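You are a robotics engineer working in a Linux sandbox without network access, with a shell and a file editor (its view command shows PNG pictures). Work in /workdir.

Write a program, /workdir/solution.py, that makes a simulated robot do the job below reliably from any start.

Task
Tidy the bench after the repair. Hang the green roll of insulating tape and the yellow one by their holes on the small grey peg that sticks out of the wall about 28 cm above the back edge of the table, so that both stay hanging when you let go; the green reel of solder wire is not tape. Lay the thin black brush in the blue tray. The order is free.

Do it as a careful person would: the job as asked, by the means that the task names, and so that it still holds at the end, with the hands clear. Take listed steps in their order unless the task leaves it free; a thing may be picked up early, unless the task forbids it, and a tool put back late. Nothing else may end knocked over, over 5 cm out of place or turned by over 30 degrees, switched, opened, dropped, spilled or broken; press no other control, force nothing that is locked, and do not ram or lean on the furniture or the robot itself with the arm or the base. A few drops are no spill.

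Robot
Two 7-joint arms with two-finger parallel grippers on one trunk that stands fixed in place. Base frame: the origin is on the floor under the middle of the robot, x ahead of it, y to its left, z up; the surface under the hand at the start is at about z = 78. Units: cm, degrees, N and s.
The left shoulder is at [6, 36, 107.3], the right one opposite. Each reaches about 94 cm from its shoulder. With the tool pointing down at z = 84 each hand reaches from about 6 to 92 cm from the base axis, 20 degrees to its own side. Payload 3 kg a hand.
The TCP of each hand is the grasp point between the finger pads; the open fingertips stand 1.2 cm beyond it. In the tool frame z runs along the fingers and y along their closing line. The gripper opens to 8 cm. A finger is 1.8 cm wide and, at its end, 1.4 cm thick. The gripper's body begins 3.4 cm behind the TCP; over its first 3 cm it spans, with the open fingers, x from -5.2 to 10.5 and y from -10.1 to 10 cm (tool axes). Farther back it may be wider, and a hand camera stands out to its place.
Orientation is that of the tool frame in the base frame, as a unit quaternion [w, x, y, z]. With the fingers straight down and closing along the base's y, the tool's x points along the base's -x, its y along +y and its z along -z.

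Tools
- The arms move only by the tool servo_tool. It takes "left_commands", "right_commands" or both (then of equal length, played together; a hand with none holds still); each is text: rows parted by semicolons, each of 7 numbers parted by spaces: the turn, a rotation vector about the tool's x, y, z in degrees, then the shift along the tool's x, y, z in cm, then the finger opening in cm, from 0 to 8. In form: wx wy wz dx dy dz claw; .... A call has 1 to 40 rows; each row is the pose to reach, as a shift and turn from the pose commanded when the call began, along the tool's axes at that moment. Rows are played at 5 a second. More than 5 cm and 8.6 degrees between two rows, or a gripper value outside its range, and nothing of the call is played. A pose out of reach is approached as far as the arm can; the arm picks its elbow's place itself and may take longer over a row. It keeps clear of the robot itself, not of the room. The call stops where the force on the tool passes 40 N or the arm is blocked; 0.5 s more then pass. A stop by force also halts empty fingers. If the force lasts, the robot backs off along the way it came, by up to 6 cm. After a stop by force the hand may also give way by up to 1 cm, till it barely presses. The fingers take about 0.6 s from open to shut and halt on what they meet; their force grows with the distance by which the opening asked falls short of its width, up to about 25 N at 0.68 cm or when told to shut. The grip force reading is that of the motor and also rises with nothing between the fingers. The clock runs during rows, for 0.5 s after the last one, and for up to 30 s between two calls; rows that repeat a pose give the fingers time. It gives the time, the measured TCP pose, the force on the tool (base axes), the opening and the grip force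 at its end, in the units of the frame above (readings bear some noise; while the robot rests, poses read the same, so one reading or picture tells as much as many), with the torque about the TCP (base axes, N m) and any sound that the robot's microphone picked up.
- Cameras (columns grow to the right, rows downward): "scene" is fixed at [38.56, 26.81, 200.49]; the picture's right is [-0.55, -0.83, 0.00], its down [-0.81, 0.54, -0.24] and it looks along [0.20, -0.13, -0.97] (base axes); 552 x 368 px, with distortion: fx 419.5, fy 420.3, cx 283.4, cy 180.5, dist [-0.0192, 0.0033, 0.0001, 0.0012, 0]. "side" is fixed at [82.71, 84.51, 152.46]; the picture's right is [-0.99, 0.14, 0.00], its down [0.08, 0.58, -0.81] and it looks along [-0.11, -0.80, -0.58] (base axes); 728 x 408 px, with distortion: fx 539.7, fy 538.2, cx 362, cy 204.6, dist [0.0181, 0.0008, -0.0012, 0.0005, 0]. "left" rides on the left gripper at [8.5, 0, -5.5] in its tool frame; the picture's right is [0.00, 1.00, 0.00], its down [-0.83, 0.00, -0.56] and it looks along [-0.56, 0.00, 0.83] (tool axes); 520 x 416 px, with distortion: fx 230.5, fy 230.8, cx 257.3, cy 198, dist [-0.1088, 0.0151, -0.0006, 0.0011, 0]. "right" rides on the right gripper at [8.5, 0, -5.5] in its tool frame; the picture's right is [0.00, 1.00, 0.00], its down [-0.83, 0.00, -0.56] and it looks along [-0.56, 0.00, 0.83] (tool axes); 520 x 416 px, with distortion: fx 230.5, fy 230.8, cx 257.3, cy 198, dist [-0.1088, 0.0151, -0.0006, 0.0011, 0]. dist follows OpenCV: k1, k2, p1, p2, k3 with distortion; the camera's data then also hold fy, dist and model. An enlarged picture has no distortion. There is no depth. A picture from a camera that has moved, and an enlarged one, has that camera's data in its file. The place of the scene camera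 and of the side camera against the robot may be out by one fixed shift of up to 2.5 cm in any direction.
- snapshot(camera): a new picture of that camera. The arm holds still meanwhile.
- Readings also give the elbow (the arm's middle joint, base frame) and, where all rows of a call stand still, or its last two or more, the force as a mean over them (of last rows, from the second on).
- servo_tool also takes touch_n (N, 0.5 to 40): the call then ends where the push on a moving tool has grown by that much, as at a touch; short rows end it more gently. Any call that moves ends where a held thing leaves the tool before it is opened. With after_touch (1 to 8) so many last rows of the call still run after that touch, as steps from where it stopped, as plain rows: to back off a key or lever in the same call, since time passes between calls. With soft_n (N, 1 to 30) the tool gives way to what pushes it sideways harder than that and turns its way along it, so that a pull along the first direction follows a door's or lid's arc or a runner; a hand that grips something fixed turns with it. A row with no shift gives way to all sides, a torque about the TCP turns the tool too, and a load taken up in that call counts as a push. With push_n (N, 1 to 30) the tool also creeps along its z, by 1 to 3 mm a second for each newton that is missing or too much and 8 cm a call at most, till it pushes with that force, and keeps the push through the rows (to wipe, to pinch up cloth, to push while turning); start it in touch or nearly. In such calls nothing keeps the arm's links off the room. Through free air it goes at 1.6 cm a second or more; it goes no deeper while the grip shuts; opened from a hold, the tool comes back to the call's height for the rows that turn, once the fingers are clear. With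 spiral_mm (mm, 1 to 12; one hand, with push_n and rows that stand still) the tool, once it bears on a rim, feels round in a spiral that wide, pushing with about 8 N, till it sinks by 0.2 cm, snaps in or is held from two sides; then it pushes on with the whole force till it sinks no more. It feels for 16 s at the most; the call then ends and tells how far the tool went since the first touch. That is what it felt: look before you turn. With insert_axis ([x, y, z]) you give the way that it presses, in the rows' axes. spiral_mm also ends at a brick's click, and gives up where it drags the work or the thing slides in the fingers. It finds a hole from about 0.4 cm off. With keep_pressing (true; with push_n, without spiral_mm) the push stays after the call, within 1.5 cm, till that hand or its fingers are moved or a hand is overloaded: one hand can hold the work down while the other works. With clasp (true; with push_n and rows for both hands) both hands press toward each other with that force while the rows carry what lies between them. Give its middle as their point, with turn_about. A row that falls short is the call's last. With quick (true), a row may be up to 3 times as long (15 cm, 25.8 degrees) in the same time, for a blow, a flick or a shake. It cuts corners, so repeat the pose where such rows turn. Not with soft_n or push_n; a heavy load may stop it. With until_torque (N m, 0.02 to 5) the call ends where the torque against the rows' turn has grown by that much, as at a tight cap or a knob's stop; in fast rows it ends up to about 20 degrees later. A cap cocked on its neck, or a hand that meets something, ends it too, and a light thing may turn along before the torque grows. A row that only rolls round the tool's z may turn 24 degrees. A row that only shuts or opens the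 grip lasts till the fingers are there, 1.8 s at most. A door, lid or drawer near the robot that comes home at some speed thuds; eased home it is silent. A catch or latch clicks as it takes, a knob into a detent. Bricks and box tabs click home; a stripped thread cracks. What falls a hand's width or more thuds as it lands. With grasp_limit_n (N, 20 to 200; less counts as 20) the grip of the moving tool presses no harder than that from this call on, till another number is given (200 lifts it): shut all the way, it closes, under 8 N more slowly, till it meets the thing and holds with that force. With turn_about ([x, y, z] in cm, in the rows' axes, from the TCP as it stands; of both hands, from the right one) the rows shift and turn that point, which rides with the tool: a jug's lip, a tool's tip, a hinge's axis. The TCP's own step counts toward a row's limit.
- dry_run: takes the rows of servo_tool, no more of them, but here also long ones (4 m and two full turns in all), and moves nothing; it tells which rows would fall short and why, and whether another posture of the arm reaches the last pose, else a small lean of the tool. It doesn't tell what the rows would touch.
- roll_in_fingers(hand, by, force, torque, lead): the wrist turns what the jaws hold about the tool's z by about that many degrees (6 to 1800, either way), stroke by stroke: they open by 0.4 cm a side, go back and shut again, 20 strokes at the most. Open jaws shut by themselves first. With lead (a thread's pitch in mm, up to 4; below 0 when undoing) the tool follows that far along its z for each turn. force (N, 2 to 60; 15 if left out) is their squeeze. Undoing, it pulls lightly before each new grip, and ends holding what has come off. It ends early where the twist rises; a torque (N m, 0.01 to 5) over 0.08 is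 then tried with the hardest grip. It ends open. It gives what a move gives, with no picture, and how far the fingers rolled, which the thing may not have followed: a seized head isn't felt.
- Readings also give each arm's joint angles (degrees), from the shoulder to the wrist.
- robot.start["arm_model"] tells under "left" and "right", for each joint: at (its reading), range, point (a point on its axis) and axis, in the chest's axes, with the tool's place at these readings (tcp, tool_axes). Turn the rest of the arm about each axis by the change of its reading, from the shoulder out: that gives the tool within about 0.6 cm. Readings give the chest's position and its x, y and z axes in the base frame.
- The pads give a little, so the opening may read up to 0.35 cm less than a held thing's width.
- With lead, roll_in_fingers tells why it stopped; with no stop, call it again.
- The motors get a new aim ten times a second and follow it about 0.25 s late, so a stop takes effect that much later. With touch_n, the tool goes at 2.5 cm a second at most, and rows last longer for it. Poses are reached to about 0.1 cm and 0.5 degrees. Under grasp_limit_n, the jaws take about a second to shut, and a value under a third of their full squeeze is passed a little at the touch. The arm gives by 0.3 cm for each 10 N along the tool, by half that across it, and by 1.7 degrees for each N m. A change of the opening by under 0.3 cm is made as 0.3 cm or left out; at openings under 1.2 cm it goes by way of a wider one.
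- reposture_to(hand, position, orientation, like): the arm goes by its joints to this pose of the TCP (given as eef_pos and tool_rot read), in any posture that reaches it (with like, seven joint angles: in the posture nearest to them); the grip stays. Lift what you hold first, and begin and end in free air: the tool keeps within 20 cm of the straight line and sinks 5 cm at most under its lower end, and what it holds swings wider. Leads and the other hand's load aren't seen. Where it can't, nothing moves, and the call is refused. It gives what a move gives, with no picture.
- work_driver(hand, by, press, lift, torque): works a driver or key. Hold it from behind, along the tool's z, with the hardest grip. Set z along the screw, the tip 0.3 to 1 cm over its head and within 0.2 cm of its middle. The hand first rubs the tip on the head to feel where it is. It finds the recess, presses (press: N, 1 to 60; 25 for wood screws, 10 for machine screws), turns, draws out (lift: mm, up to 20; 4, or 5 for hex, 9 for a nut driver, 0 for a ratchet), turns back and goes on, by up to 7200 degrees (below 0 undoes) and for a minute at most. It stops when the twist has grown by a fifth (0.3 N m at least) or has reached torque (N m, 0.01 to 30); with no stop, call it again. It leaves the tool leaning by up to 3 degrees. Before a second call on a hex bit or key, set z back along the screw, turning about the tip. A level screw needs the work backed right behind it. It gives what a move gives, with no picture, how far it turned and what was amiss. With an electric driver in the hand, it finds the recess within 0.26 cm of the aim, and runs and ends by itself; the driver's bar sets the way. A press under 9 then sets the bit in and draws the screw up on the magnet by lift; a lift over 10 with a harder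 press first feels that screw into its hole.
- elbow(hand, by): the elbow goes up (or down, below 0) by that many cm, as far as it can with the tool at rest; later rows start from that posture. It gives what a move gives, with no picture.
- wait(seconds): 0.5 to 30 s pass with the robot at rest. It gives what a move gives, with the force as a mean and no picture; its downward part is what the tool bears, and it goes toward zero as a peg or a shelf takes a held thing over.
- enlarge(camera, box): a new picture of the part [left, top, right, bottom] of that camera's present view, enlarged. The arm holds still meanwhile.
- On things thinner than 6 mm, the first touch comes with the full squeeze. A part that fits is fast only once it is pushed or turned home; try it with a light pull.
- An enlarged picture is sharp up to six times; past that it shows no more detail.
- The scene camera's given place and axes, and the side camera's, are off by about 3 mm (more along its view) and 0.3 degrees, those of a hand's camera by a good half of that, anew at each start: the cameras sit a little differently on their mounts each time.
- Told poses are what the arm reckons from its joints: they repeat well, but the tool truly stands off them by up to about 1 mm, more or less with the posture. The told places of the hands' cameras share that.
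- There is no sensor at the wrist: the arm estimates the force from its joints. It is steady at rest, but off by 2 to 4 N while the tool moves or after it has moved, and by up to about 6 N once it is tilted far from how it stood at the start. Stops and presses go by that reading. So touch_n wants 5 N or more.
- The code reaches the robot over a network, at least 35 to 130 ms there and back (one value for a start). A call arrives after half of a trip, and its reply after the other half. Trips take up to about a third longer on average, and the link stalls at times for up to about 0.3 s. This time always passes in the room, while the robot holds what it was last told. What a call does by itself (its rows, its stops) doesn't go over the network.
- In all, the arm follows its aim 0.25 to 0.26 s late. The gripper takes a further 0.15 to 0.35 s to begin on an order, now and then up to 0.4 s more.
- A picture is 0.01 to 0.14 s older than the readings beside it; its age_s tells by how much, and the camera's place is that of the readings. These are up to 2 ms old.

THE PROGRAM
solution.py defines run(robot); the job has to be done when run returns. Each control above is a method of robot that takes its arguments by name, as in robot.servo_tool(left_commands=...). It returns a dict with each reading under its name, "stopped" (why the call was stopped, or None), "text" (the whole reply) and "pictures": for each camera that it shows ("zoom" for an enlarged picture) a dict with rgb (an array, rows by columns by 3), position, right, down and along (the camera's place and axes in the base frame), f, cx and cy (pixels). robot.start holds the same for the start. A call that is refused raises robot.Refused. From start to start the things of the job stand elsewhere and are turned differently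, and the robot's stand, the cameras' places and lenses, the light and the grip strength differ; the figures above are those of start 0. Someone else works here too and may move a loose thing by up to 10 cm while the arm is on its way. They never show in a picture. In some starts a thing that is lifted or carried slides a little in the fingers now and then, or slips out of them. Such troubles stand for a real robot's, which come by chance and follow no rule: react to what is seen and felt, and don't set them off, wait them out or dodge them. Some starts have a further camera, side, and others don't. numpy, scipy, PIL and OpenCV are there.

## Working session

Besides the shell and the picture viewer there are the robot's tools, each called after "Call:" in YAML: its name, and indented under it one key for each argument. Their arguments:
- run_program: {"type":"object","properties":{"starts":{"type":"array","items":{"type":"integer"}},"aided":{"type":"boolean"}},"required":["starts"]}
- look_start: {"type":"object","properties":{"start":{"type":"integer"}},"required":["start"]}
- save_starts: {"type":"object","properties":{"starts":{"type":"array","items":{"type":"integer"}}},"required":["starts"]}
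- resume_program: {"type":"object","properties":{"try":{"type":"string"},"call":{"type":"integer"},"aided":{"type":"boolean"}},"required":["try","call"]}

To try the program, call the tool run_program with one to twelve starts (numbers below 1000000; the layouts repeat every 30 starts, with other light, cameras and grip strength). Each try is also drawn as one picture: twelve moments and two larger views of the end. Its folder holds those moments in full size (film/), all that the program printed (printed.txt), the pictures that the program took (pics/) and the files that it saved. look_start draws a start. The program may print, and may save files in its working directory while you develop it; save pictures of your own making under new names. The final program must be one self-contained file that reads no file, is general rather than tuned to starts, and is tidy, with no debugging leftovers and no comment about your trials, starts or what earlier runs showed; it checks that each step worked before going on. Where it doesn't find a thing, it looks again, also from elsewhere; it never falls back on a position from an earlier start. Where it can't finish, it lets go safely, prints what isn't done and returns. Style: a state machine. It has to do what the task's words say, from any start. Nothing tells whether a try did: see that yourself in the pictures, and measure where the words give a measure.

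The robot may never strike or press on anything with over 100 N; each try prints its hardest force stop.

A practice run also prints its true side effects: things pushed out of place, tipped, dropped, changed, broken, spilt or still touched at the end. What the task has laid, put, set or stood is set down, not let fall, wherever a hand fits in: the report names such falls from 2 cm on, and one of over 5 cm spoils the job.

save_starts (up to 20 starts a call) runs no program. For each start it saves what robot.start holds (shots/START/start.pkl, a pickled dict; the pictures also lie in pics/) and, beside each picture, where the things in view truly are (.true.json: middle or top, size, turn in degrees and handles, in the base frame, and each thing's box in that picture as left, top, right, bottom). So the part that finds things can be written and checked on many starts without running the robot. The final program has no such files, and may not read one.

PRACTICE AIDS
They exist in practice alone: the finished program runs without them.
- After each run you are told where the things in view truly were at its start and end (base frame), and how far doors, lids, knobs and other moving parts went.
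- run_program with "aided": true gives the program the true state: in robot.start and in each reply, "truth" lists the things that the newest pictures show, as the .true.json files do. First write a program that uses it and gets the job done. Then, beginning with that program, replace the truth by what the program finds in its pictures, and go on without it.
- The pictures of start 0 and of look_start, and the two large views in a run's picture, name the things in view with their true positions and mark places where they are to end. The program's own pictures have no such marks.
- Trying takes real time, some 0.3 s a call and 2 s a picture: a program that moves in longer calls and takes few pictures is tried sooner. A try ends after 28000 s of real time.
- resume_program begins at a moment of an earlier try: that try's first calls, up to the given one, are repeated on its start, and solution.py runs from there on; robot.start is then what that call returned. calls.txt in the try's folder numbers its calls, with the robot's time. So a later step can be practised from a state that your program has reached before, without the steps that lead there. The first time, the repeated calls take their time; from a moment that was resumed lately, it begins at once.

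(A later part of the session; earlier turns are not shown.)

```bash
cd /workdir; mkdir -p dev view; cat > dev/summ.py <<'E'
import pickle,json,glob,os,sys
for s in sorted(int(x) for x in os.listdir('shots')):
    d=pickle.load(open(f'shots/{s}/start.pkl','rb'))
    th={}
    for f in glob.glob(f'shots/{s}/pics/*.true.json'):
        for t in json.load(open(f))['things']:
            if 'remote' in t['name']: continue
            th[(t['name'],tuple(t.get('centre',t.get('top'))))]=t
    print(s,list(d['pictures']),d['left_eef_pos'],d['right_eef_pos'],d['chest position'],'scene',d['pictures']['scene']['position'],d['pictures']['scene']['f'],d['pictures']['scene']['rgb'].shape, d['pictures']['left']['f'],d['pictures']['left']['rgb'].shape)
    for k,t in sorted(th.items()): print('    ',k,t.get('size'),t.get('yaw'),t.get('tilt'),t.get('foot_top_z'))
E
python3 dev/summ.py
python3 - <<'E'
import pickle,numpy as np,cv2
for g in range(0,20,6):
    ims=[]
    for s in range(g,min(g+6,20)):
        d=pickle.load(open(f'/workdir/shots/{s}/start.pkl','rb'))
        im=cv2.resize(d['pictures']['scene']['rgb'],(736,490),interpolation=cv2.INTER_CUBIC)
        cv2.putText(im,str(s),(5,25),0,1,(255,0,255),2); ims.append(im)
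    while len(ims)<6: ims.append(ims[0]*0)
    cv2.imwrite(f'/workdir/view/scenes{g}.png',np.vstack([np.hstack(ims[i:i+2]) for i in (0,2,4)])[...,::-1])
E
```

```text
0 ['scene', 'right', 'left', 'side'] [48.47, 33.2, 126.48] [60.32, -9.59, 117.37] [0.01, 0.01, 107.28] scene [ 38.56  26.81 200.49] 419.5 (368, 552, 3) 230.5 (416, 520, 3)
     ('anti-static brush', (36.5, 3.8, 78.7)) [15.5, 1.4, 1.4] -157.0 0 [78.0, 79.4]
     ('insulating tape', (66.5, 26.0, 78.9)) [6.2, 6.2, 1.9] -90.0 0 [78.0, 79.9]
     ('insulating tape', (74.5, 26.5, 78.9)) [6.2, 6.2, 1.9] -90.0 0 [78.0, 79.9]
     ('parts tray', (32.0, -27.0, 78.3)) [18.8, 24.8] 0.0 None None
     ('tape peg', (101.0, 35.0, 106.5)) [0.8, 6.4] -90.0 None None
     ('yellow and red screwdriver', (58.8, 0.7, 80.8)) [14.8, 2.1, 2.1] -75.0 0 [79.7, 81.8]
1 ['scene', 'right', 'left', 'side'] [47.89, 35.15, 123.47] [52.22, -8.19, 116.16] [0.0, -0.03, 107.3] scene [ 42.95   3.48 202.88] 431.6 (368, 552, 3) 230.5 (416, 520, 3)
     ('anti-static brush', (32.0, 12.9, 78.7)) [15.5, 1.4, 1.4] -30.0 0 [78.0, 79.4]
     ('insulating tape', (66.5, 16.0, 78.9)) [6.2, 6.2, 1.9] -90.0 0 [78.0, 79.9]
     ('insulating tape', (74.5, 16.5, 78.9)) [6.2, 6.2, 1.9] -90.0 0 [78.0, 79.9]
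     ('parts tray', (32.0, -37.0, 78.3)) [18.8, 24.8] 0.0 None None
     ('tape peg', (101.0, 25.0, 106.5)) [0.8, 6.4] -90.0 None None
     ('yellow and red screwdriver', (58.8, -9.3, 80.8)) [14.8, 2.1, 2.1] -75.0 0 [79.7, 81.8]
2 ['scene', 'right', 'left', 'side'] [60.3, 30.88, 117.72] [58.77, -11.95, 121.89] [-0.0, -0.0, 107.3] scene [ 60.72 -26.14 204.19] 377.1 (368, 552, 3) 230.5 (416, 520, 3)
     ('anti-static brush', (30.3, -11.9, 78.7)) [15.5, 1.4, 1.4] -13.0 0 [78.0, 79.4]
     ('cell dish', (59.5, 21.5, 78.7)) [7.5, 6.0, 1.4] -90.0 0 [78.0, 79.4]
     ('cell tester', (50.5, 21.5, 79.4)) [6.4, 8.0, 2.8] -90.0 0 [78.0, 80.8]
     ('cell tester slider', (52.3, 24.4, 80.7)) None None None None
     ('heating plate', (56.0, 38.5, 81.5)) [21.5, 13.0, 7.1] -90.0 0 [78.0, 85.1]
     ('heating plate dial', (48.6, 32.3, 81.1)) None None None None
     ('insulating tape', (66.5, 21.0, 78.9)) [6.2, 6.2, 1.9] -90.0 0 [78.0, 79.9]
     ('insulating tape', (74.5, 21.5, 78.9)) [6.2, 6.2, 1.9] -90.0 0 [78.0, 79.9]
     ('parts tray', (32.0, -32.0, 78.3)) [18.8, 24.8] 0.0 None None
     ('press crank', (81.5, 54.9, 90.2)) None None None None
     ('spray bottle trigger', (92.5, 45.7, 100.5)) None None None None
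     ('tape peg', (101.0, 30.0, 106.5)) [0.8, 6.4] -90.0 None None
     ('triple-a cell', (57.8, 21.5, 78.9)) [4.4, 1.0, 1.0] -90.0 0 [78.4, 79.4]
     ('triple-a cell', (59.5, 21.5, 78.9)) [4.4, 1.0, 1.0] -90.0 0 [78.4, 79.4]
     ('triple-a cell', (61.2, 21.5, 78.9)) [4.4, 1.0, 1.0] -90.0 0 [78.4, 79.4]
     ('yellow and red screwdriver', (58.8, -4.3, 80.8)) [14.8, 2.1, 2.1] -75.0 0 [79.7, 81.8]
3 ['scene', 'right', 'left', 'side'] [54.89, 34.61, 121.04] [58.1, -13.85, 122.42] [-0.02, -0.02, 107.29] scene [ 49.81 -32.9  200.94] 314.0 (368, 552, 3) 230.5 (416, 520, 3)
     ('anti-static brush', (29.7, -8.5, 78.7)) [15.5, 1.4, 1.4] 19.0 0 [78.0, 79.4]
     ('cell tester slider', (52.3, 24.4, 80.7)) None None None None
     ('heating plate', (56.0, 38.5, 81.5)) [21.5, 13.0, 7.1] -90.0 0 [78.0, 85.1]
     ('heating plate dial', (48.6, 32.3, 81.1)) None None None None
     ('insulating tape', (66.5, 21.0, 78.9)) [6.2, 6.2, 1.9] -90.0 0 [78.0, 79.9]
     ('insulating tape', (74.5, 21.5, 78.9)) [6.2, 6.2, 1.9] -90.0 0 [78.0, 79.9]
     ('parts tray', (32.0, -32.0, 78.3)) [18.8, 24.8] 0.0 None None
     ('tape peg', (101.0, 30.0, 106.5)) [0.8, 6.4] -90.0 None None
     ('yellow and red screwdriver', (58.8, -4.3, 80.8)) [14.8, 2.1, 2.1] -75.0 0 [79.7, 81.8]
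4 ['scene', 'right', 'left', 'side'] [48.64, 36.03, 122.2] [55.32, -8.36, 122.57] [-0.01, -0.01, 107.29] scene [ 40.39  -4.21 204.61] 346.5 (368, 552, 3) 230.5 (416, 520, 3)
     ('anti-static brush', (21.1, 12.3, 78.7)) [15.5, 1.4, 1.4] 83.0 0 [78.0, 79.4]
     ('cell tester slider', (52.3, 29.4, 80.7)) None None None None
     ('heating plate', (56.0, 43.5, 81.5)) [21.5, 13.0, 7.1] -90.0 0 [78.0, 85.1]
     ('heating plate dial', (48.6, 37.3, 81.1)) None None None None
     ('insulating tape', (66.5, 26.0, 78.9)) [6.2, 6.2, 1.9] -90.0 0 [78.0, 79.9]
     ('insulating tape', (74.5, 26.5, 78.9)) [6.2, 6.2, 1.9] -90.0 0 [78.0, 79.9]
     ('parts tray', (32.0, -27.0, 78.3)) [18.8, 24.8] 0.0 None None
     ('tape peg', (101.0, 35.0, 106.5)) [0.8, 6.4] -90.0 None None
     ('yellow and red screwdriver', (58.8, 0.7, 80.8)) [14.8, 2.1, 2.1] -75.0 0 [79.7, 81.8]
5 ['scene', 'right', 'left', 'side'] [49.19, 33.04, 118.97] [48.4, -3.4, 122.05] [0.0, 0.01, 107.29] scene [ 42.21 -19.39 203.74] 303.8 (368, 552, 3) 230.5 (416, 520, 3)
     ('anti-static brush', (28.7, -1.6, 78.7)) [15.5, 1.4, 1.4] -100.0 0 [78.0, 79.4]
     ('cell dish', (59.5, 26.5, 78.7)) [7.5, 6.0, 1.4] -90.0 0 [78.0, 79.4]
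     ('cell tester', (50.5, 26.5, 79.4)) [6.4, 8.0, 2.8] -90.0 0 [78.0, 80.8]
     ('cell tester slider', (52.3, 29.4, 80.7)) None None None None
     ('heating plate', (56.0, 43.5, 81.5)) [21.5, 13.0, 7.1] -90.0 0 [78.0, 85.1]
     ('heating plate dial', (48.6, 37.3, 81.1)) None None None None
     ('insulating tape', (66.5, 26.0, 78.9)) [6.2, 6.2, 1.9] -90.0 0 [78.0, 79.9]
     ('insulating tape', (74.5, 26.5, 78.9)) [6.2, 6.2, 1.9] -90.0 0 [78.0, 79.9]
     ('parts tray', (32.0, -27.0, 78.3)) [18.8, 24.8] 0.0 None None
     ('tape peg', (101.0, 35.0, 106.5)) [0.8, 6.4] -90.0 None None
     ('triple-a cell', (57.8, 26.5, 78.9)) [4.4, 1.0, 1.0] -90.0 0 [78.4, 79.4]
     ('triple-a cell', (59.5, 26.5, 78.9)) [4.4, 1.0, 1.0] -90.0 0 [78.4, 79.4]
     ('triple-a cell', (61.2, 26.5, 78.9)) [4.4, 1.0, 1.0] -90.0 0 [78.4, 79.4]
6 ['scene', 'right', 'left', 'side'] [44.17, 33.61, 115.66] [48.32, -4.5, 117.61] [0.01, -0.0, 107.3] scene [ 26.16   2.28 200.53] 414.7 (368, 552, 3) 230.5 (416, 520, 3)
     ('anti-static brush', (35.7, 12.8, 78.7)) [15.5, 1.4, 1.4] 115.0 0 [78.0, 79.4]
     ('cell tester', (50.5, 21.5, 79.4)) [6.4, 8.0, 2.8] -90.0 0 [78.0, 80.8]
     ('cell tester slider', (52.3, 24.3, 80.7)) None None None None
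     ('heating plate', (56.0, 38.5, 81.5)) [21.5, 13.0, 7.1] -90.0 0 [78.0, 85.1]
     ('heating plate dial', (48.6, 32.3, 81.1)) None None None None
     ('insulating tape', (66.5, 21.0, 78.9)) [6.2, 6.2, 1.9] -90.0 0 [78.0, 79.9]
     ('insulating tape', (74.5, 21.5, 78.9)) [6.2, 6.2, 1.9] -90.0 0 [78.0, 79.9]
     ('parts tray', (32.0, -32.0, 78.3)) [18.8, 24.8] 0.0 None None
     ('tape peg', (101.0, 30.0, 106.5)) [0.8, 6.4] -90.0 None None
     ('yellow and red screwdriver', (58.8, -4.3, 80.8)) [14.8, 2.1, 2.1] -75.0 0 [79.7, 81.8]
7 ['scene', 'right', 'left', 'side'] [53.88, 34.35, 117.98] [57.06, -19.28, 123.07] [-0.02, -0.02, 107.3] scene [ 44.56 -23.22 202.23] 299.6 (368, 552, 3) 230.5 (416, 520, 3)
     ('anti-static brush', (26.4, 12.1, 78.7)) [15.5, 1.4, 1.4] -178.0 0 [78.0, 79.4]
     ('cell tester', (50.5, 16.5, 79.4)) [6.4, 8.0, 2.8] -90.0 0 [78.0, 80.8]
     ('cell tester slider', (52.3, 19.3, 80.7)) None None None None
     ('green circuit board', (49.5, 50.5, 78.1)) [5.8, 3.8, 0.3] -10.0 0 [78.0, 78.3]
     ('heating plate', (56.0, 33.5, 81.5)) [21.5, 13.0, 7.1] -90.0 0 [78.0, 85.1]
     ('heating plate dial', (48.6, 27.3, 81.1)) None None None None
     ('insulating tape', (66.5, 16.0, 78.9)) [6.2, 6.2, 1.9] -90.0 0 [78.0, 79.9]
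     ('insulating tape', (74.6, 17.4, 78.9)) [6.2, 6.2, 1.9] -82.0 0 [78.0, 79.9]
     ('parts tray', (32.0, -37.0, 78.3)) [18.8, 24.8] 0.0 None None
     ('press crank', (81.5, 49.9, 90.2)) None None None None
     ('spray bottle trigger', (92.5, 40.6, 100.5)) None None None None
     ('tape peg', (101.0, 25.0, 106.5)) [0.8, 6.4] -90.0 None None
     ('triple-a cell', (57.8, 16.5, 78.9)) [4.4, 1.0, 1.0] -90.0 0 [78.4, 79.4]
     ('triple-a cell', (59.5, 16.5, 78.9)) [4.4, 1.0, 1.0] -90.0 0 [78.4, 79.4]
     ('ultrasonic bath lid', (57.6, 65.0, 90.1)) None None None None
     ('yellow and red screwdriver', (58.8, -9.3, 80.8)) [14.8, 2.1, 2.1] -75.0 0 [79.7, 81.8]
8 ['scene', 'right', 'left', 'side'] [52.92, 25.97, 118.43] [55.91, -11.97, 118.31] [-0.01, -0.0, 107.3] scene [ 35.37  -6.52 204.01] 378.1 (368, 552, 3) 230.5 (416, 520, 3)
     ('anti-static brush', (28.6, 0.9, 78.7)) [15.5, 1.4, 1.4] 140.0 0 [78.0, 79.4]
     ('cell tester slider', (52.3, 19.4, 80.7)) None None None None
     ('heating plate', (56.0, 33.5, 81.5)) [21.5, 13.0, 7.1] -90.0 0 [78.0, 85.1]
     ('heating plate dial', (48.6, 27.3, 81.1)) None None None None
     ('insulating tape', (66.5, 16.0, 78.9)) [6.2, 6.2, 1.9] -90.0 0 [78.0, 79.9]
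     ('insulating tape', (74.5, 16.5, 78.9)) [6.2, 6.2, 1.9] -90.0 0 [78.0, 79.9]
     ('parts tray', (32.0, -37.0, 78.3)) [18.8, 24.8] 0.0 None None
     ('tape peg', (101.0, 25.0, 106.5)) [0.8, 6.4] -90.0 None None
     ('yellow and red screwdriver', (58.8, -9.3, 80.8)) [14.8, 2.1, 2.1] -75.0 0 [79.7, 81.8]
9 ['scene', 'right', 'left', 'side'] [58.22, 32.05, 120.97] [58.43, -10.86, 121.27] [-0.01, 0.02, 107.3] scene [ 31.23   8.18 201.71] 390.5 (368, 552, 3) 230.5 (416, 520, 3)
     ('anti-static brush', (32.8, 7.1, 78.7)) [15.5, 1.4, 1.4] -23.0 0 [78.0, 79.4]
     ('cell tester slider', (52.3, 24.4, 80.7)) None None None None
     ('heating plate', (56.0, 38.5, 81.5)) [21.5, 13.0, 7.1] -90.0 0 [78.0, 85.1]
     ('heating plate dial', (48.6, 32.3, 81.1)) None None None None
     ('insulating tape', (66.5, 21.0, 78.9)) [6.2, 6.2, 1.9] -90.0 0 [78.0, 79.9]
     ('insulating tape', (74.5, 21.5, 78.9)) [6.2, 6.2, 1.9] -90.0 0 [78.0, 79.9]
     ('parts tray', (32.0, -32.0, 78.3)) [18.8, 24.8] 0.0 None None
     ('tape peg', (101.0, 30.0, 106.5)) [0.8, 6.4] -90.0 None None
     ('yellow and red screwdriver', (58.8, -4.3, 80.8)) [14.8, 2.1, 2.1] -75.0 0 [79.7, 81.8]
10 ['scene', 'right', 'left', 'side'] [57.23, 28.93, 125.96] [52.36, -11.43, 115.7] [0.01, 0.01, 107.3] scene [ 39.67   2.58 203.2 ] 426.0 (368, 552, 3) 230.5 (416, 520, 3)
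     ('anti-static brush', (30.3, -2.9, 78.7)) [15.5, 1.4, 1.4] -41.0 0 [78.0, 79.4]
     ('insulating tape', (66.5, 16.0, 78.9)) [6.2, 6.2, 1.9] -90.0 0 [78.0, 79.9]
     ('insulating tape', (74.2, 19.7, 78.9)) [6.2, 6.2, 1.9] 89.0 0 [78.0, 79.9]
     ('parts tray', (32.0, -37.0, 78.3)) [18.8, 24.8] 0.0 None None
     ('tape peg', (101.0, 25.0, 106.5)) [0.8, 6.4] -90.0 None None
     ('yellow and red screwdriver', (58.8, -9.3, 80.8)) [14.8, 2.1, 2.1] -75.0 0 [79.7, 81.8]
11 ['scene', 'right', 'left', 'side'] [50.51, 25.19, 116.51] [65.05, -14.19, 120.39] [0.01, 0.01, 107.31] scene [ 41.19  14.74 201.76] 488.8 (368, 552, 3) 230.5 (416, 520, 3)
     ('anti-static brush', (36.2, -1.9, 78.7)) [15.5, 1.4, 1.4] 107.0 0 [78.0, 79.4]
     ('cell dish', (59.5, 16.5, 78.7)) [7.5, 6.0, 1.4] -90.0 0 [78.0, 79.4]
     ('cell tester', (50.5, 16.5, 79.4)) [6.4, 8.0, 2.8] -90.0 0 [78.0, 80.8]
     ('cell tester slider', (52.3, 19.3, 80.7)) None None None None
     ('heating plate', (56.0, 33.5, 81.5)) [21.5, 13.0, 7.1] -90.0 0 [78.0, 85.1]
     ('heating plate dial', (48.6, 27.3, 81.1)) None None None None
     ('insulating tape', (66.5, 16.0, 78.9)) [6.2, 6.2, 1.9] -90.0 0 [78.0, 79.9]
     ('insulating tape', (74.3, 18.3, 78.9)) [6.2, 6.2, 1.9] -173.0 0 [78.0, 79.9]
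     ('parts tray', (32.0, -37.0, 78.3)) [18.8, 24.8] 0.0 None None
     ('tape peg', (101.0, 25.0, 106.5)) [0.8, 6.4] -90.0 None None
     ('triple-a cell', (57.8, 16.5, 78.9)) [4.4, 1.0, 1.0] -90.0 0 [78.4, 79.4]
     ('triple-a cell', (59.5, 16.5, 78.9)) [4.4, 1.0, 1.0] -90.0 0 [78.4, 79.4]
     ('triple-a cell', (61.2, 16.5, 78.9)) [4.4, 1.0, 1.0] -90.0 0 [78.4, 79.4]
     ('yellow and red screwdriver', (58.8, -9.3, 80.8)) [14.8, 2.1, 2.1] -75.0 0 [79.7, 81.8]
12 ['scene', 'right', 'left', 'side'] [55.18, 30.01, 125.99] [47.45, -10.23, 124.75] [-0.0, 0.02, 107.31] scene [ 39.19 -11.05 203.6 ] 334.1 (368, 552, 3) 230.5 (416, 520, 3)
     ('anti-static brush', (24.2, 3.2, 78.7)) [15.5, 1.4, 1.4] 117.0 0 [78.0, 79.4]
     ('heating plate', (56.0, 33.5, 81.5)) [21.5, 13.0, 7.1] -90.0 0 [78.0, 85.1]
     ('insulating tape', (66.5, 16.0, 78.9)) [6.2, 6.2, 1.9] -90.0 0 [78.0, 79.9]
     ('insulating tape', (74.5, 16.5, 78.9)) [6.2, 6.2, 1.9] -90.0 0 [78.0, 79.9]
     ('parts tray', (32.0, -37.0, 78.3)) [18.8, 24.8] 0.0 None None
     ('tape peg', (101.0, 25.0, 106.5)) [0.8, 6.4] -90.0 None None
13 ['scene', 'right', 'left', 'side'] [47.24, 24.59, 122.94] [57.6, -12.58, 125.0] [-0.01, 0.01, 107.29] scene [ 47.86   4.37 204.74] 394.3 (368, 552, 3) 230.5 (416, 520, 3)
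     ('anti-static brush', (28.1, -6.2, 78.7)) [15.5, 1.4, 1.4] -68.0 0 [78.0, 79.4]
     ('cell tester', (50.5, 16.5, 79.4)) [6.4, 8.0, 2.8] -90.0 0 [78.0, 80.8]
     ('cell tester slider', (52.3, 19.3, 80.7)) None None None None
     ('heating plate', (56.0, 33.5, 81.5)) [21.5, 13.0, 7.1] -90.0 0 [78.0, 85.1]
     ('heating plate dial', (48.6, 27.3, 81.1)) None None None None
     ('insulating tape', (66.5, 16.0, 78.9)) [6.2, 6.2, 1.9] -90.0 0 [78.0, 79.9]
     ('insulating tape', (74.9, 18.2, 78.9)) [6.2, 6.2, 1.9] 10.0 0 [78.0, 79.9]
     ('parts tray', (32.0, -37.0, 78.3)) [18.8, 24.8] 0.0 None None
     ('tape peg', (101.0, 25.0, 106.5)) [0.8, 6.4] -90.0 None None
     ('yellow and red screwdriver', (58.8, -9.3, 80.8)) [14.8, 2.1, 2.1] -75.0 0 [79.7, 81.8]
14 ['scene', 'right', 'left', 'side'] [51.39, 36.61, 121.97] [55.51, -2.43, 117.68] [-0.01, 0.0, 107.29] scene [ 93.97   1.82 198.39] 452.2 (368, 552, 3) 230.5 (416, 520, 3)
     ('anti-static brush', (34.7, 13.8, 78.7)) [15.5, 1.4, 1.4] 85.0 0 [78.0, 79.4]
     ('insulating tape', (66.5, 26.0, 78.9)) [6.2, 6.2, 1.9] -90.0 0 [78.0, 79.9]
     ('insulating tape', (74.8, 25.2, 78.9)) [6.2, 6.2, 1.9] 14.0 0 [78.0, 79.9]
     ('parts tray', (32.0, -27.0, 78.3)) [18.8, 24.8] 0.0 None None
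     ('tape peg', (101.0, 35.0, 106.5)) [0.8, 6.4] -90.0 None None
     ('yellow and red screwdriver', (58.8, 0.7, 80.8)) [14.8, 2.1, 2.1] -75.0 0 [79.7, 81.8]
15 ['scene', 'right', 'left', 'side'] [51.32, 30.87, 120.19] [49.61, -17.8, 119.3] [-0.0, -0.0, 107.31] scene [ 34.2  -35.52 198.94] 300.3 (368, 552, 3) 230.5 (416, 520, 3)
     ('anti-static brush', (33.0, -11.6, 78.7)) [15.5, 1.4, 1.4] 31.0 0 [78.0, 79.4]
     ('heating plate', (56.0, 33.5, 81.5)) [21.5, 13.0, 7.1] -90.0 0 [78.0, 85.1]
     ('heating plate dial', (48.6, 27.3, 81.1)) None None None None
     ('insulating tape', (66.5, 16.0, 78.9)) [6.2, 6.2, 1.9] -90.0 0 [78.0, 79.9]
     ('insulating tape', (74.5, 16.5, 78.9)) [6.2, 6.2, 1.9] -90.0 0 [78.0, 79.9]
     ('parts tray', (32.0, -37.0, 78.3)) [18.8, 24.8] 0.0 None None
     ('tape peg', (101.0, 25.0, 106.5)) [0.8, 6.4] -90.0 None None
     ('yellow and red screwdriver', (58.8, -9.3, 80.8)) [14.8, 2.1, 2.1] -75.0 0 [79.7, 81.8]
16 ['scene', 'right', 'left', 'side'] [59.81, 30.51, 120.58] [63.26, -25.45, 119.84] [0.0, -0.0, 107.31] scene [ 49.07 -17.26 204.31] 307.1 (368, 552, 3) 230.5 (416, 520, 3)
     ('anti-static brush', (35.2, 0.8, 78.7)) [15.5, 1.4, 1.4] -133.0 0 [78.0, 79.4]
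     ('brown leather phone sleeve', (66.6, -24.5, 78.2)) [15.0, 7.8, 0.5] -102.0 0 [78.0, 78.5]
     ('cell tester slider', (52.3, 19.4, 80.7)) None None None None
     ('glue spreader', (56.8, -26.1, 78.6)) [10.8, 1.8, 1.3] -88.0 0 [78.0, 79.3]
     ('heating plate', (56.0, 33.5, 81.5)) [21.5, 13.0, 7.1] -90.0 0 [78.0, 85.1]
     ('heating plate dial', (48.6, 27.3, 81.1)) None None None None
     ('insulating tape', (66.5, 16.0, 78.9)) [6.2, 6.2, 1.9] -90.0 0 [78.0, 79.9]
     ('insulating tape', (74.5, 16.5, 78.9)) [6.2, 6.2, 1.9] -90.0 0 [78.0, 79.9]
     ('parts tray', (32.0, -37.0, 78.3)) [18.8, 24.8] 0.0 None None
     ('press crank', (81.5, 49.9, 90.2)) None None None None
     ('screen glue pot', (66.5, -35.5, 78.6)) [4.2, 4.2, 1.3] -90.0 0 [78.0, 79.3]
     ('spray bottle trigger', (92.5, 40.7, 100.5)) None None None None
     ('tape peg', (101.0, 25.0, 106.5)) [0.8, 6.4] -90.0 None None
     ('yellow and red screwdriver', (58.8, -9.3, 80.8)) [14.8, 2.1, 2.1] -75.0 0 [79.7, 81.8]
17 ['scene', 'right', 'left', 'side'] [56.02, 26.4, 120.93] [50.39, -15.07, 118.3] [0.02, -0.01, 107.3] scene [ 45.92  -7.46 205.5 ] 360.6 (368, 552, 3) 230.5 (416, 520, 3)
     ('anti-static brush', (34.2, -3.8, 78.7)) [15.5, 1.4, 1.4] -55.0 0 [78.0, 79.4]
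     ('insulating tape', (66.5, 16.0, 78.9)) [6.2, 6.2, 1.9] -90.0 0 [78.0, 79.9]
     ('insulating tape', (74.5, 16.5, 78.9)) [6.2, 6.2, 1.9] -90.0 0 [78.0, 79.9]
     ('parts tray', (32.0, -37.0, 78.3)) [18.8, 24.8] 0.0 None None
     ('tape peg', (101.0, 25.0, 106.5)) [0.8, 6.4] -90.0 None None
     ('yellow and red screwdriver', (58.8, -9.3, 80.8)) [14.8, 2.1, 2.1] -75.0 0 [79.7, 81.8]
18 ['scene', 'right', 'left', 'side'] [52.55, 24.94, 117.84] [57.98, -15.43, 116.91] [0.01, -0.03, 107.31] scene [ 82.81 -10.6  202.69] 456.9 (368, 552, 3) 230.5 (416, 520, 3)
     ('anti-static brush', (33.6, 1.0, 78.7)) [15.5, 1.4, 1.4] 117.0 0 [78.0, 79.4]
     ('heating plate', (56.0, 33.5, 81.5)) [21.5, 13.0, 7.1] -90.0 0 [78.0, 85.1]
     ('heating plate dial', (48.6, 27.3, 81.1)) None None None None
     ('insulating tape', (66.5, 16.0, 78.9)) [6.2, 6.2, 1.9] -90.0 0 [78.0, 79.9]
     ('insulating tape', (74.8, 19.2, 78.9)) [6.2, 6.2, 1.9] 168.0 0 [78.0, 79.9]
     ('parts tray', (32.0, -37.0, 78.3)) [18.8, 24.8] 0.0 None None
     ('tape peg', (101.0, 25.0, 106.5)) [0.8, 6.4] -90.0 None None
     ('yellow and red screwdriver', (58.8, -9.3, 80.8)) [14.8, 2.1, 2.1] -75.0 0 [79.7, 81.8]
19 ['scene', 'right', 'left', 'side'] [53.35, 26.87, 116.79] [60.98, -13.41, 117.04] [0.0, -0.0, 107.32] scene [ 67.45 -16.38 205.07] 492.9 (368, 552, 3) 230.5 (416, 520, 3)
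     ('anti-static brush', (38.8, 6.6, 78.7)) [15.5, 1.4, 1.4] -154.0 0 [78.0, 79.4]
     ('cell tester slider', (52.3, 19.3, 80.7)) None None None None
     ('heating plate', (56.0, 33.5, 81.5)) [21.5, 13.0, 7.1] -90.0 0 [78.0, 85.1]
     ('heating plate dial', (48.6, 27.3, 81.1)) None None None None
     ('insulating tape', (66.5, 16.0, 78.9)) [6.2, 6.2, 1.9] -90.0 0 [78.0, 79.9]
     ('insulating tape', (74.5, 16.5, 78.9)) [6.2, 6.2, 1.9] -90.0 0 [78.0, 79.9]
     ('parts tray', (32.0, -37.0, 78.3)) [18.8, 24.8] 0.0 None None
     ('tape peg', (101.0, 25.0, 106.5)) [0.8, 6.4] -90.0 None None
     ('yellow and red screwdriver', (58.8, -9.3, 80.8)) [14.8, 2.1, 2.1] -75.0 0 [79.7, 81.8]
```

View /workdir/view/scenes0.png

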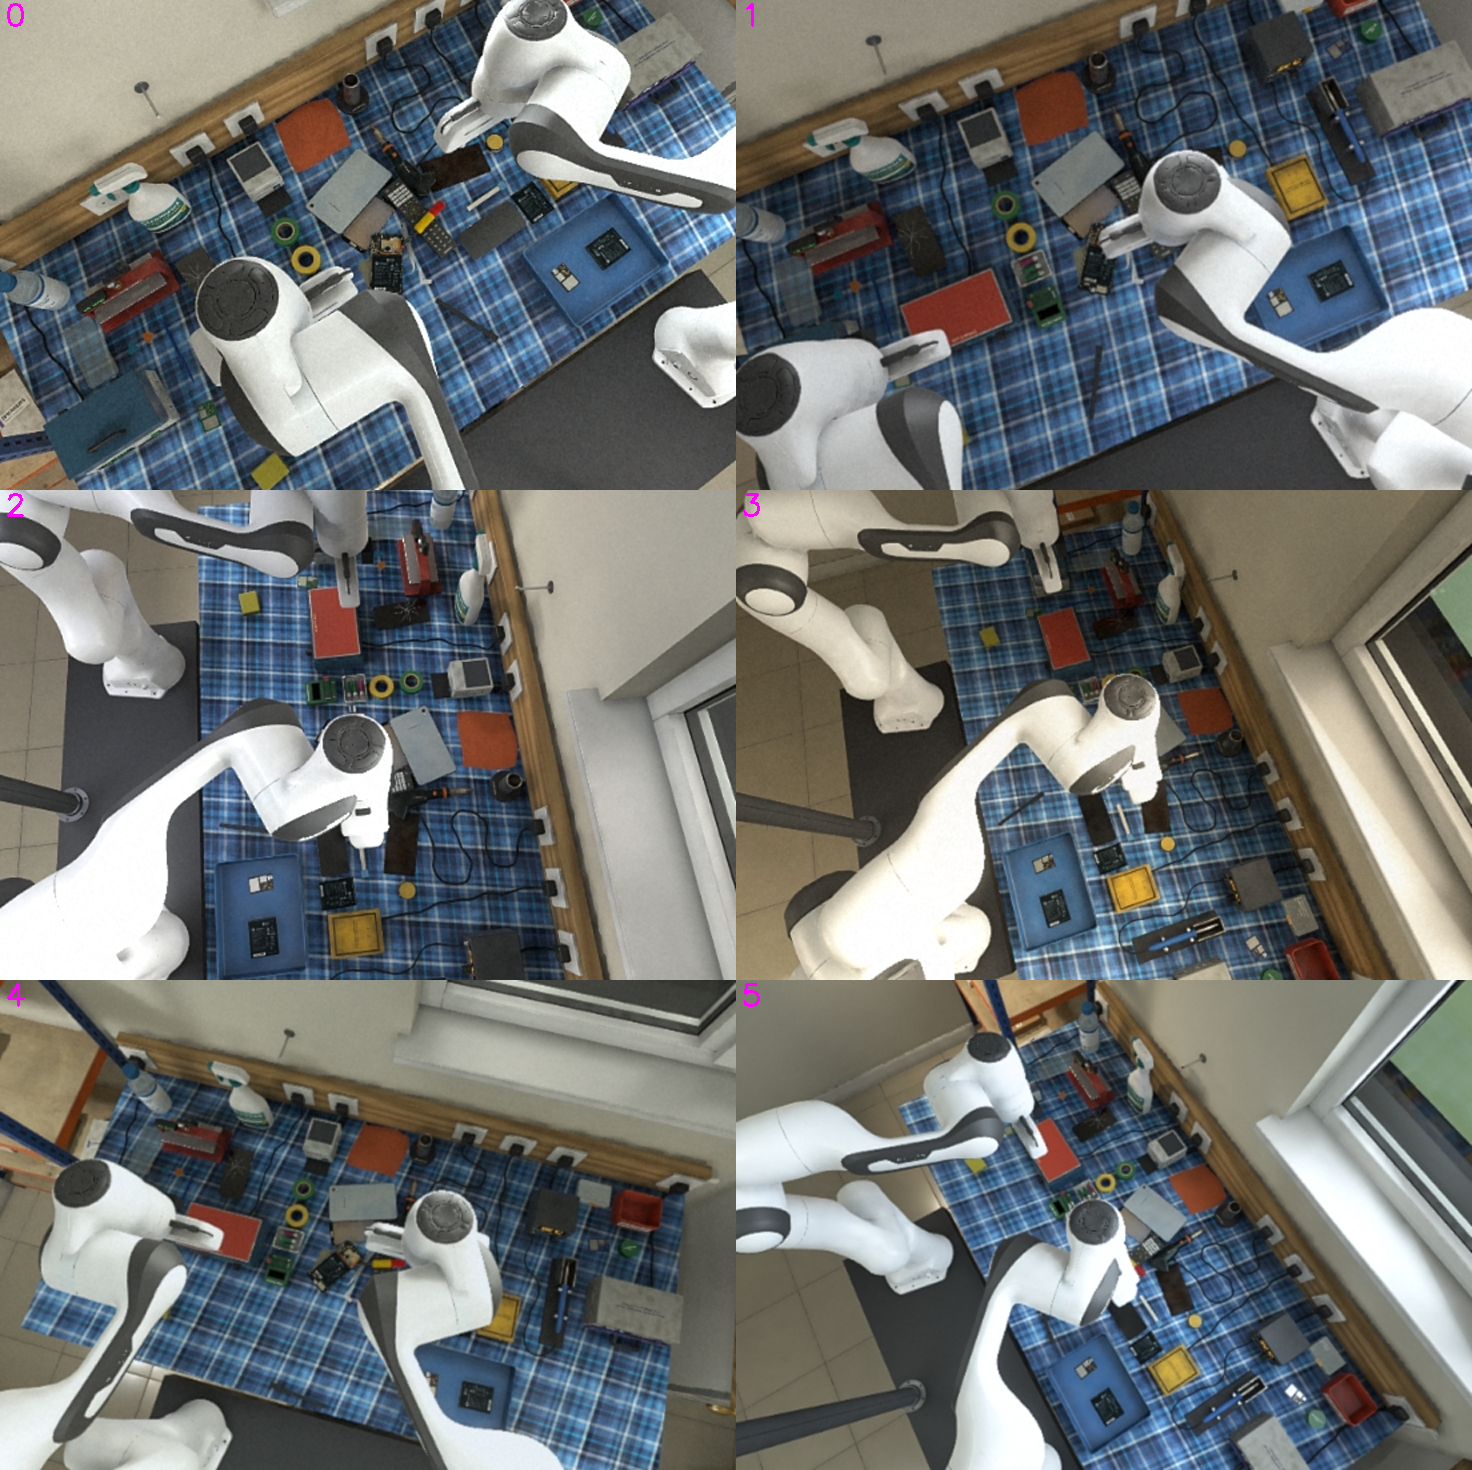

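```bash
cd /workdir; python3 - <<'E'
import pickle,numpy as np,cv2
ims=[]
for s in [1,3,5,7,10,11,14,16,18]:
    d=pickle.load(open(f'/workdir/shots/{s}/start.pkl','rb'))
    im=d['pictures']['left']['rgb'].copy()
    cv2.putText(im,str(s),(5,25),0,1,(255,0,255),2); ims.append(im)
cv2.imwrite(f'/workdir/view/lefts.png',np.vstack([np.hstack(ims[i:i+3]) for i in (0,3,6)])[...,::-1])
ims=[]
for s in [1,3,5,7,10,11]:
    d=pickle.load(open(f'/workdir/shots/{s}/start.pkl','rb'))
    im=d['pictures']['side']['rgb'].copy()
    cv2.putText(im,str(s),(5,25),0,1,(255,0,255),2); ims.append(im)
cv2.imwrite(f'/workdir/view/sides.png',np.vstack([np.hstack(ims[i:i+2]) for i in (0,2,4)])[...,::-1])
E
```

```text
(no output)
```

View /workdir/view/lefts.png

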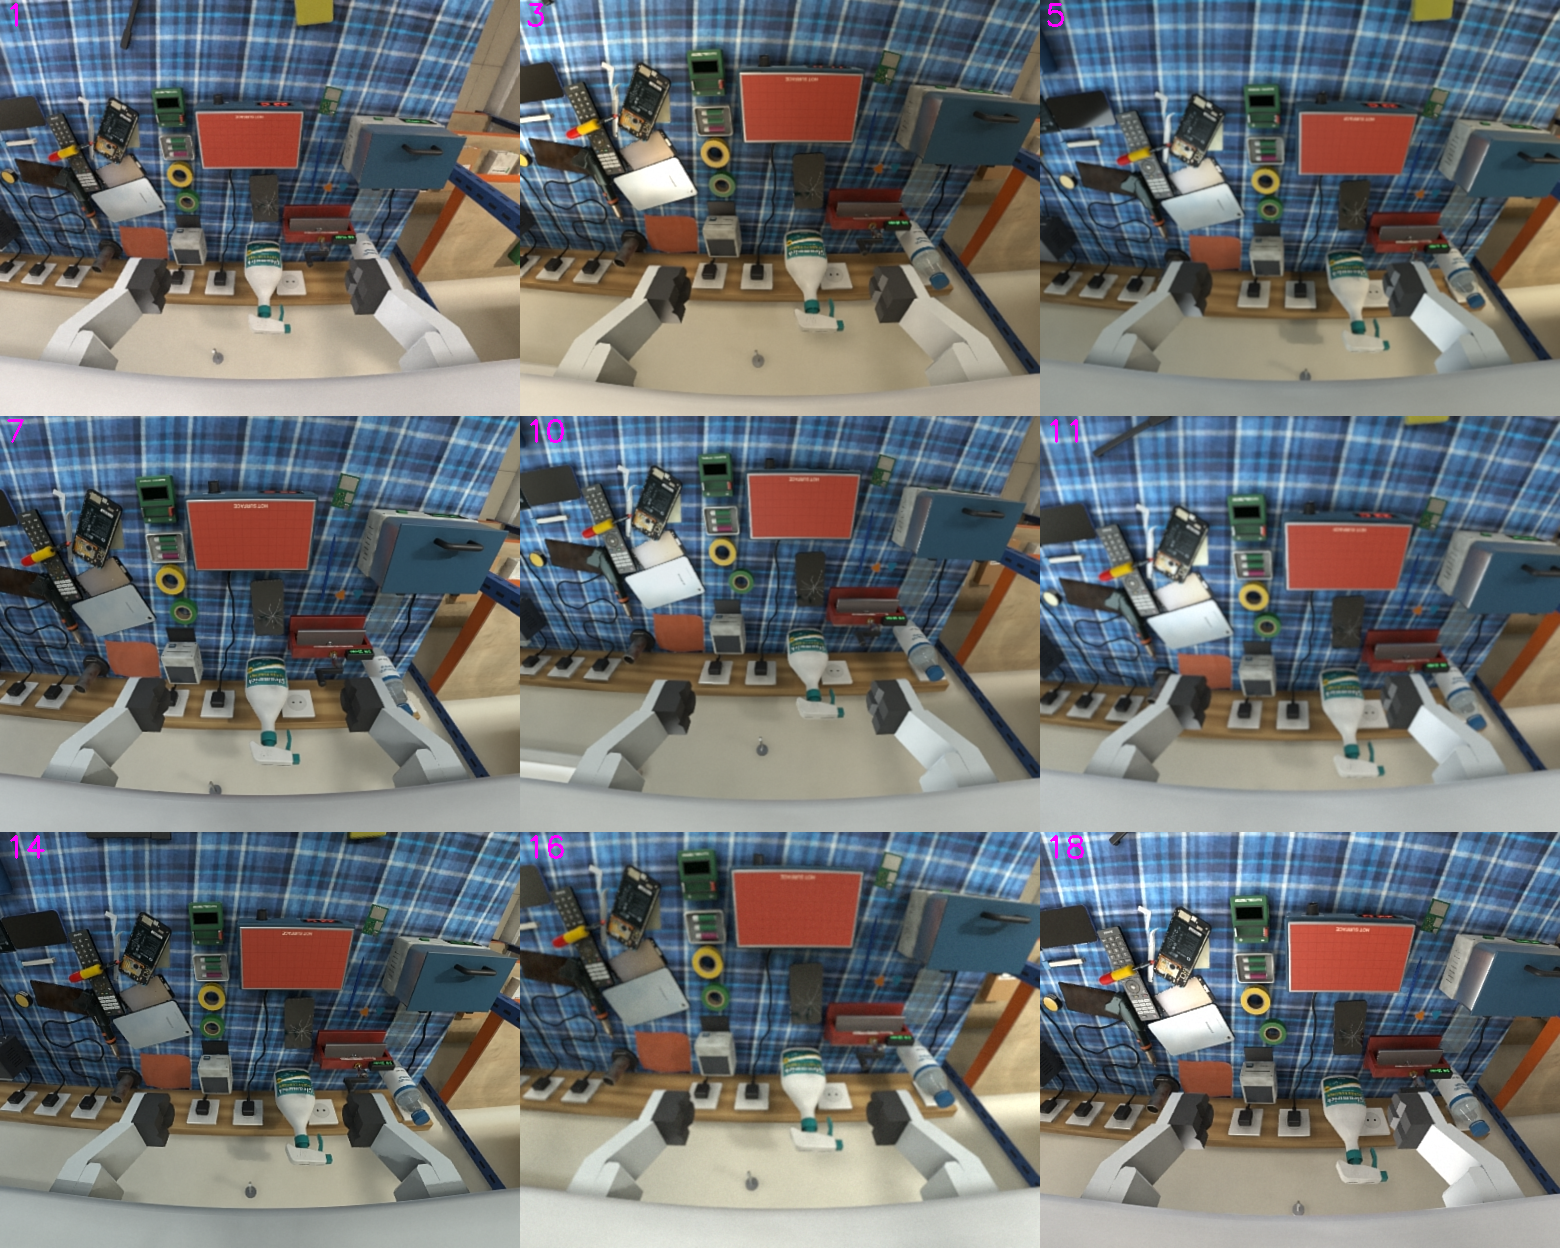

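View /workdir/view/sides.png

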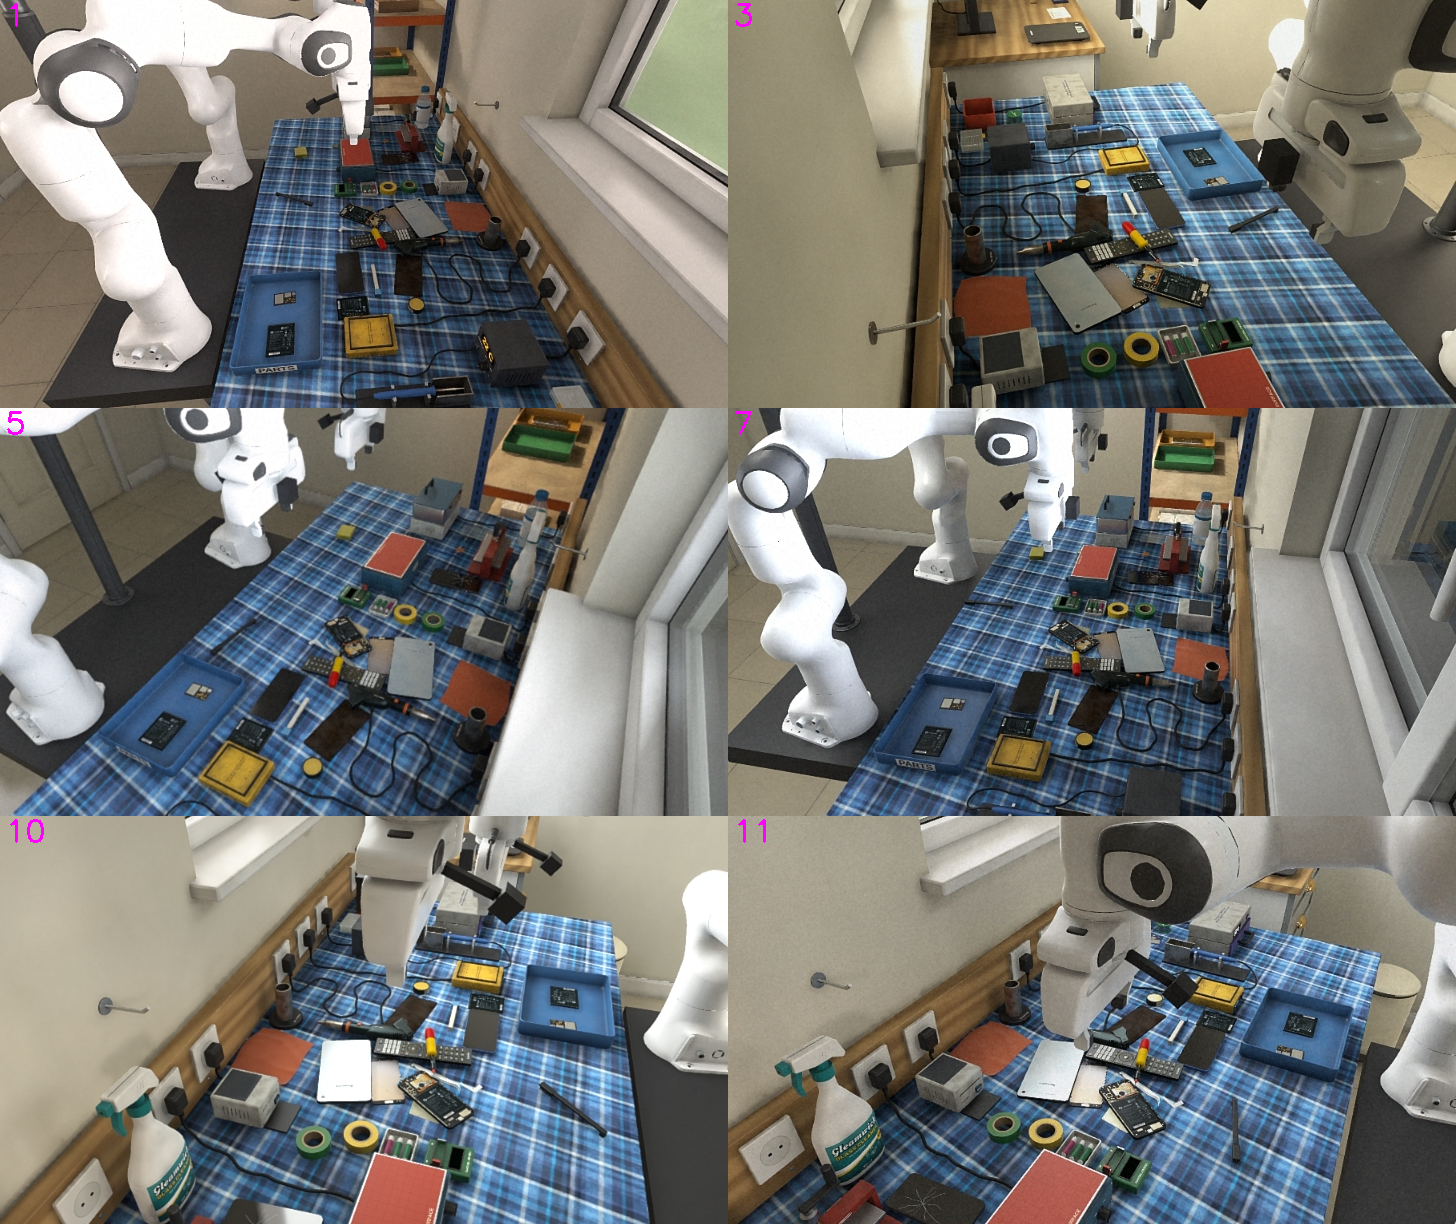

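```bash
cd /workdir; cat > dev/lib0.py <<'E'
import numpy as np, cv2, pickle
from scipy.spatial.transform import Rotation as Rot, Slerp
def quat2R(q): return Rot.from_quat([q[1],q[2],q[3],q[0]]).as_matrix()
def R2quat(R):
    x,y,z,w=Rot.from_matrix(R).as_quat(); return [float(w),float(x),float(y),float(z)]
class Cam:
    def __init__(s,p):
        s.rgb=p.get('rgb'); s.pos=np.array(p['position'],float)
        s.R=np.array([p['right'],p['down'],p['along']],float)
        s.K=np.array([[p['f'],0,p['cx']],[0,p.get('fy',p['f']),p['cy']],[0,0,1.]])
        s.dist=np.array(p.get('dist',np.zeros(5)),float)
    def project(s,P):
        P=np.asarray(P,float); c=(P-s.pos)@s.R.T
        x=c[...,0]/c[...,2]; y=c[...,1]/c[...,2]; k1,k2,p1,p2,k3=s.dist; r2=x*x+y*y
        g=1+r2*(k1+r2*(k2+r2*k3))
        xd=x*g+2*p1*x*y+p2*(r2+2*x*x); yd=y*g+p1*(r2+2*y*y)+2*p2*x*y
        return np.stack([s.K[0,0]*xd+s.K[0,2],s.K[1,1]*yd+s.K[1,2]],-1)
    def ray(s,uv):
        uv=np.asarray(uv,float).reshape(-1,1,2)
        n=cv2.undistortPointsIter(uv,s.K,s.dist,None,None,(3,50,1e-9)).reshape(-1,2)
        d=np.c_[n,np.ones(len(n))]@s.R
        return d/np.linalg.norm(d,axis=1,keepdims=True)
def tri(cams,uvs):
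    A=np.zeros((3,3));b=np.zeros(3)
    for c,u in zip(cams,uvs):
        d=c.ray(u)[0]; M=np.eye(3)-np.outer(d,d); A+=M;b+=M@c.pos
    return np.linalg.solve(A,b)
E
cat > solution.py <<'E'
import numpy as np, pickle, cv2
from scipy.spatial.transform import Rotation as Rot
def quat2R(q): return Rot.from_quat([q[1],q[2],q[3],q[0]]).as_matrix()
def R2quat(R):
    x,y,z,w=Rot.from_matrix(R).as_quat(); return [float(w),float(x),float(y),float(z)]
DOWN=np.diag([-1.,1,-1])
def rows(p0,R0,p1,R1,w):
    rv=Rot.from_matrix(R0.T@R1).as_rotvec(degrees=True); d=R0.T@(np.array(p1)-p0)
    n=int(max(1,np.ceil(np.linalg.norm(rv)/7),np.ceil(np.linalg.norm(d)/3)))
    return ';'.join(' '.join(f'{v:.3f}' for v in [*(rv*k/n),*(d*k/n),w]) for k in range(1,n+1))
def run(robot):
    s=robot.start
    st={'p':np.array(s['left_eef_pos']),'R':quat2R(s['left_tool_rot'])}
    def go(p,R):
        r=robot.servo_tool(left_commands=rows(st['p'],st['R'],p,R,8))
        print(r['text'], list(r['pictures']), [k for k in r]); st['p']=np.array(p,float); st['R']=R
    def zoom(cam,P,half):
        pic=robot.snapshot(camera=cam)['pictures'][cam]
        c=np.array([pic['right'],pic['down'],pic['along']])@(np.array(P)-pic['position'])
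        u=pic['f']*c[0]/c[2]+pic['cx']; v=pic['f']*c[1]/c[2]+pic['cy']
        r=robot.enlarge(camera=cam,box=[int(u-half),int(v-half),int(u+half),int(v+half)])
        print(r['text'],{k:(v.shape if k=='rgb' else v) for k,v in r['pictures']['zoom'].items()})
    zoom('side',[101,35,106.5],60)
    zoom('scene',[101,35,106.5],35)
    pitch=lambda a: Rot.from_euler('y',-a,degrees=True).as_matrix()@DOWN
    go([70,26,95],DOWN)
    zoom('left',[70,26,79],60)
    go([70,30,112],pitch(45))
    zoom('left',[101,35,106.5],50)
    go([85,35,107],pitch(80))
    zoom('left',[101,35,106.5],50)
    for a in (60,70,80,90,100,110):
        for x in (96,97,98,99,100):
            r=robot.dry_run(left_commands=rows(st['p'],st['R'],[x,35,106],pitch(a),8))
            print(a,x,r['text'])
    go([85,20,107],Rot.from_euler('z',35,degrees=True).as_matrix()@pitch(70))
    zoom('left',[101,35,106.5],50)
E
```

```text
(no output)
```

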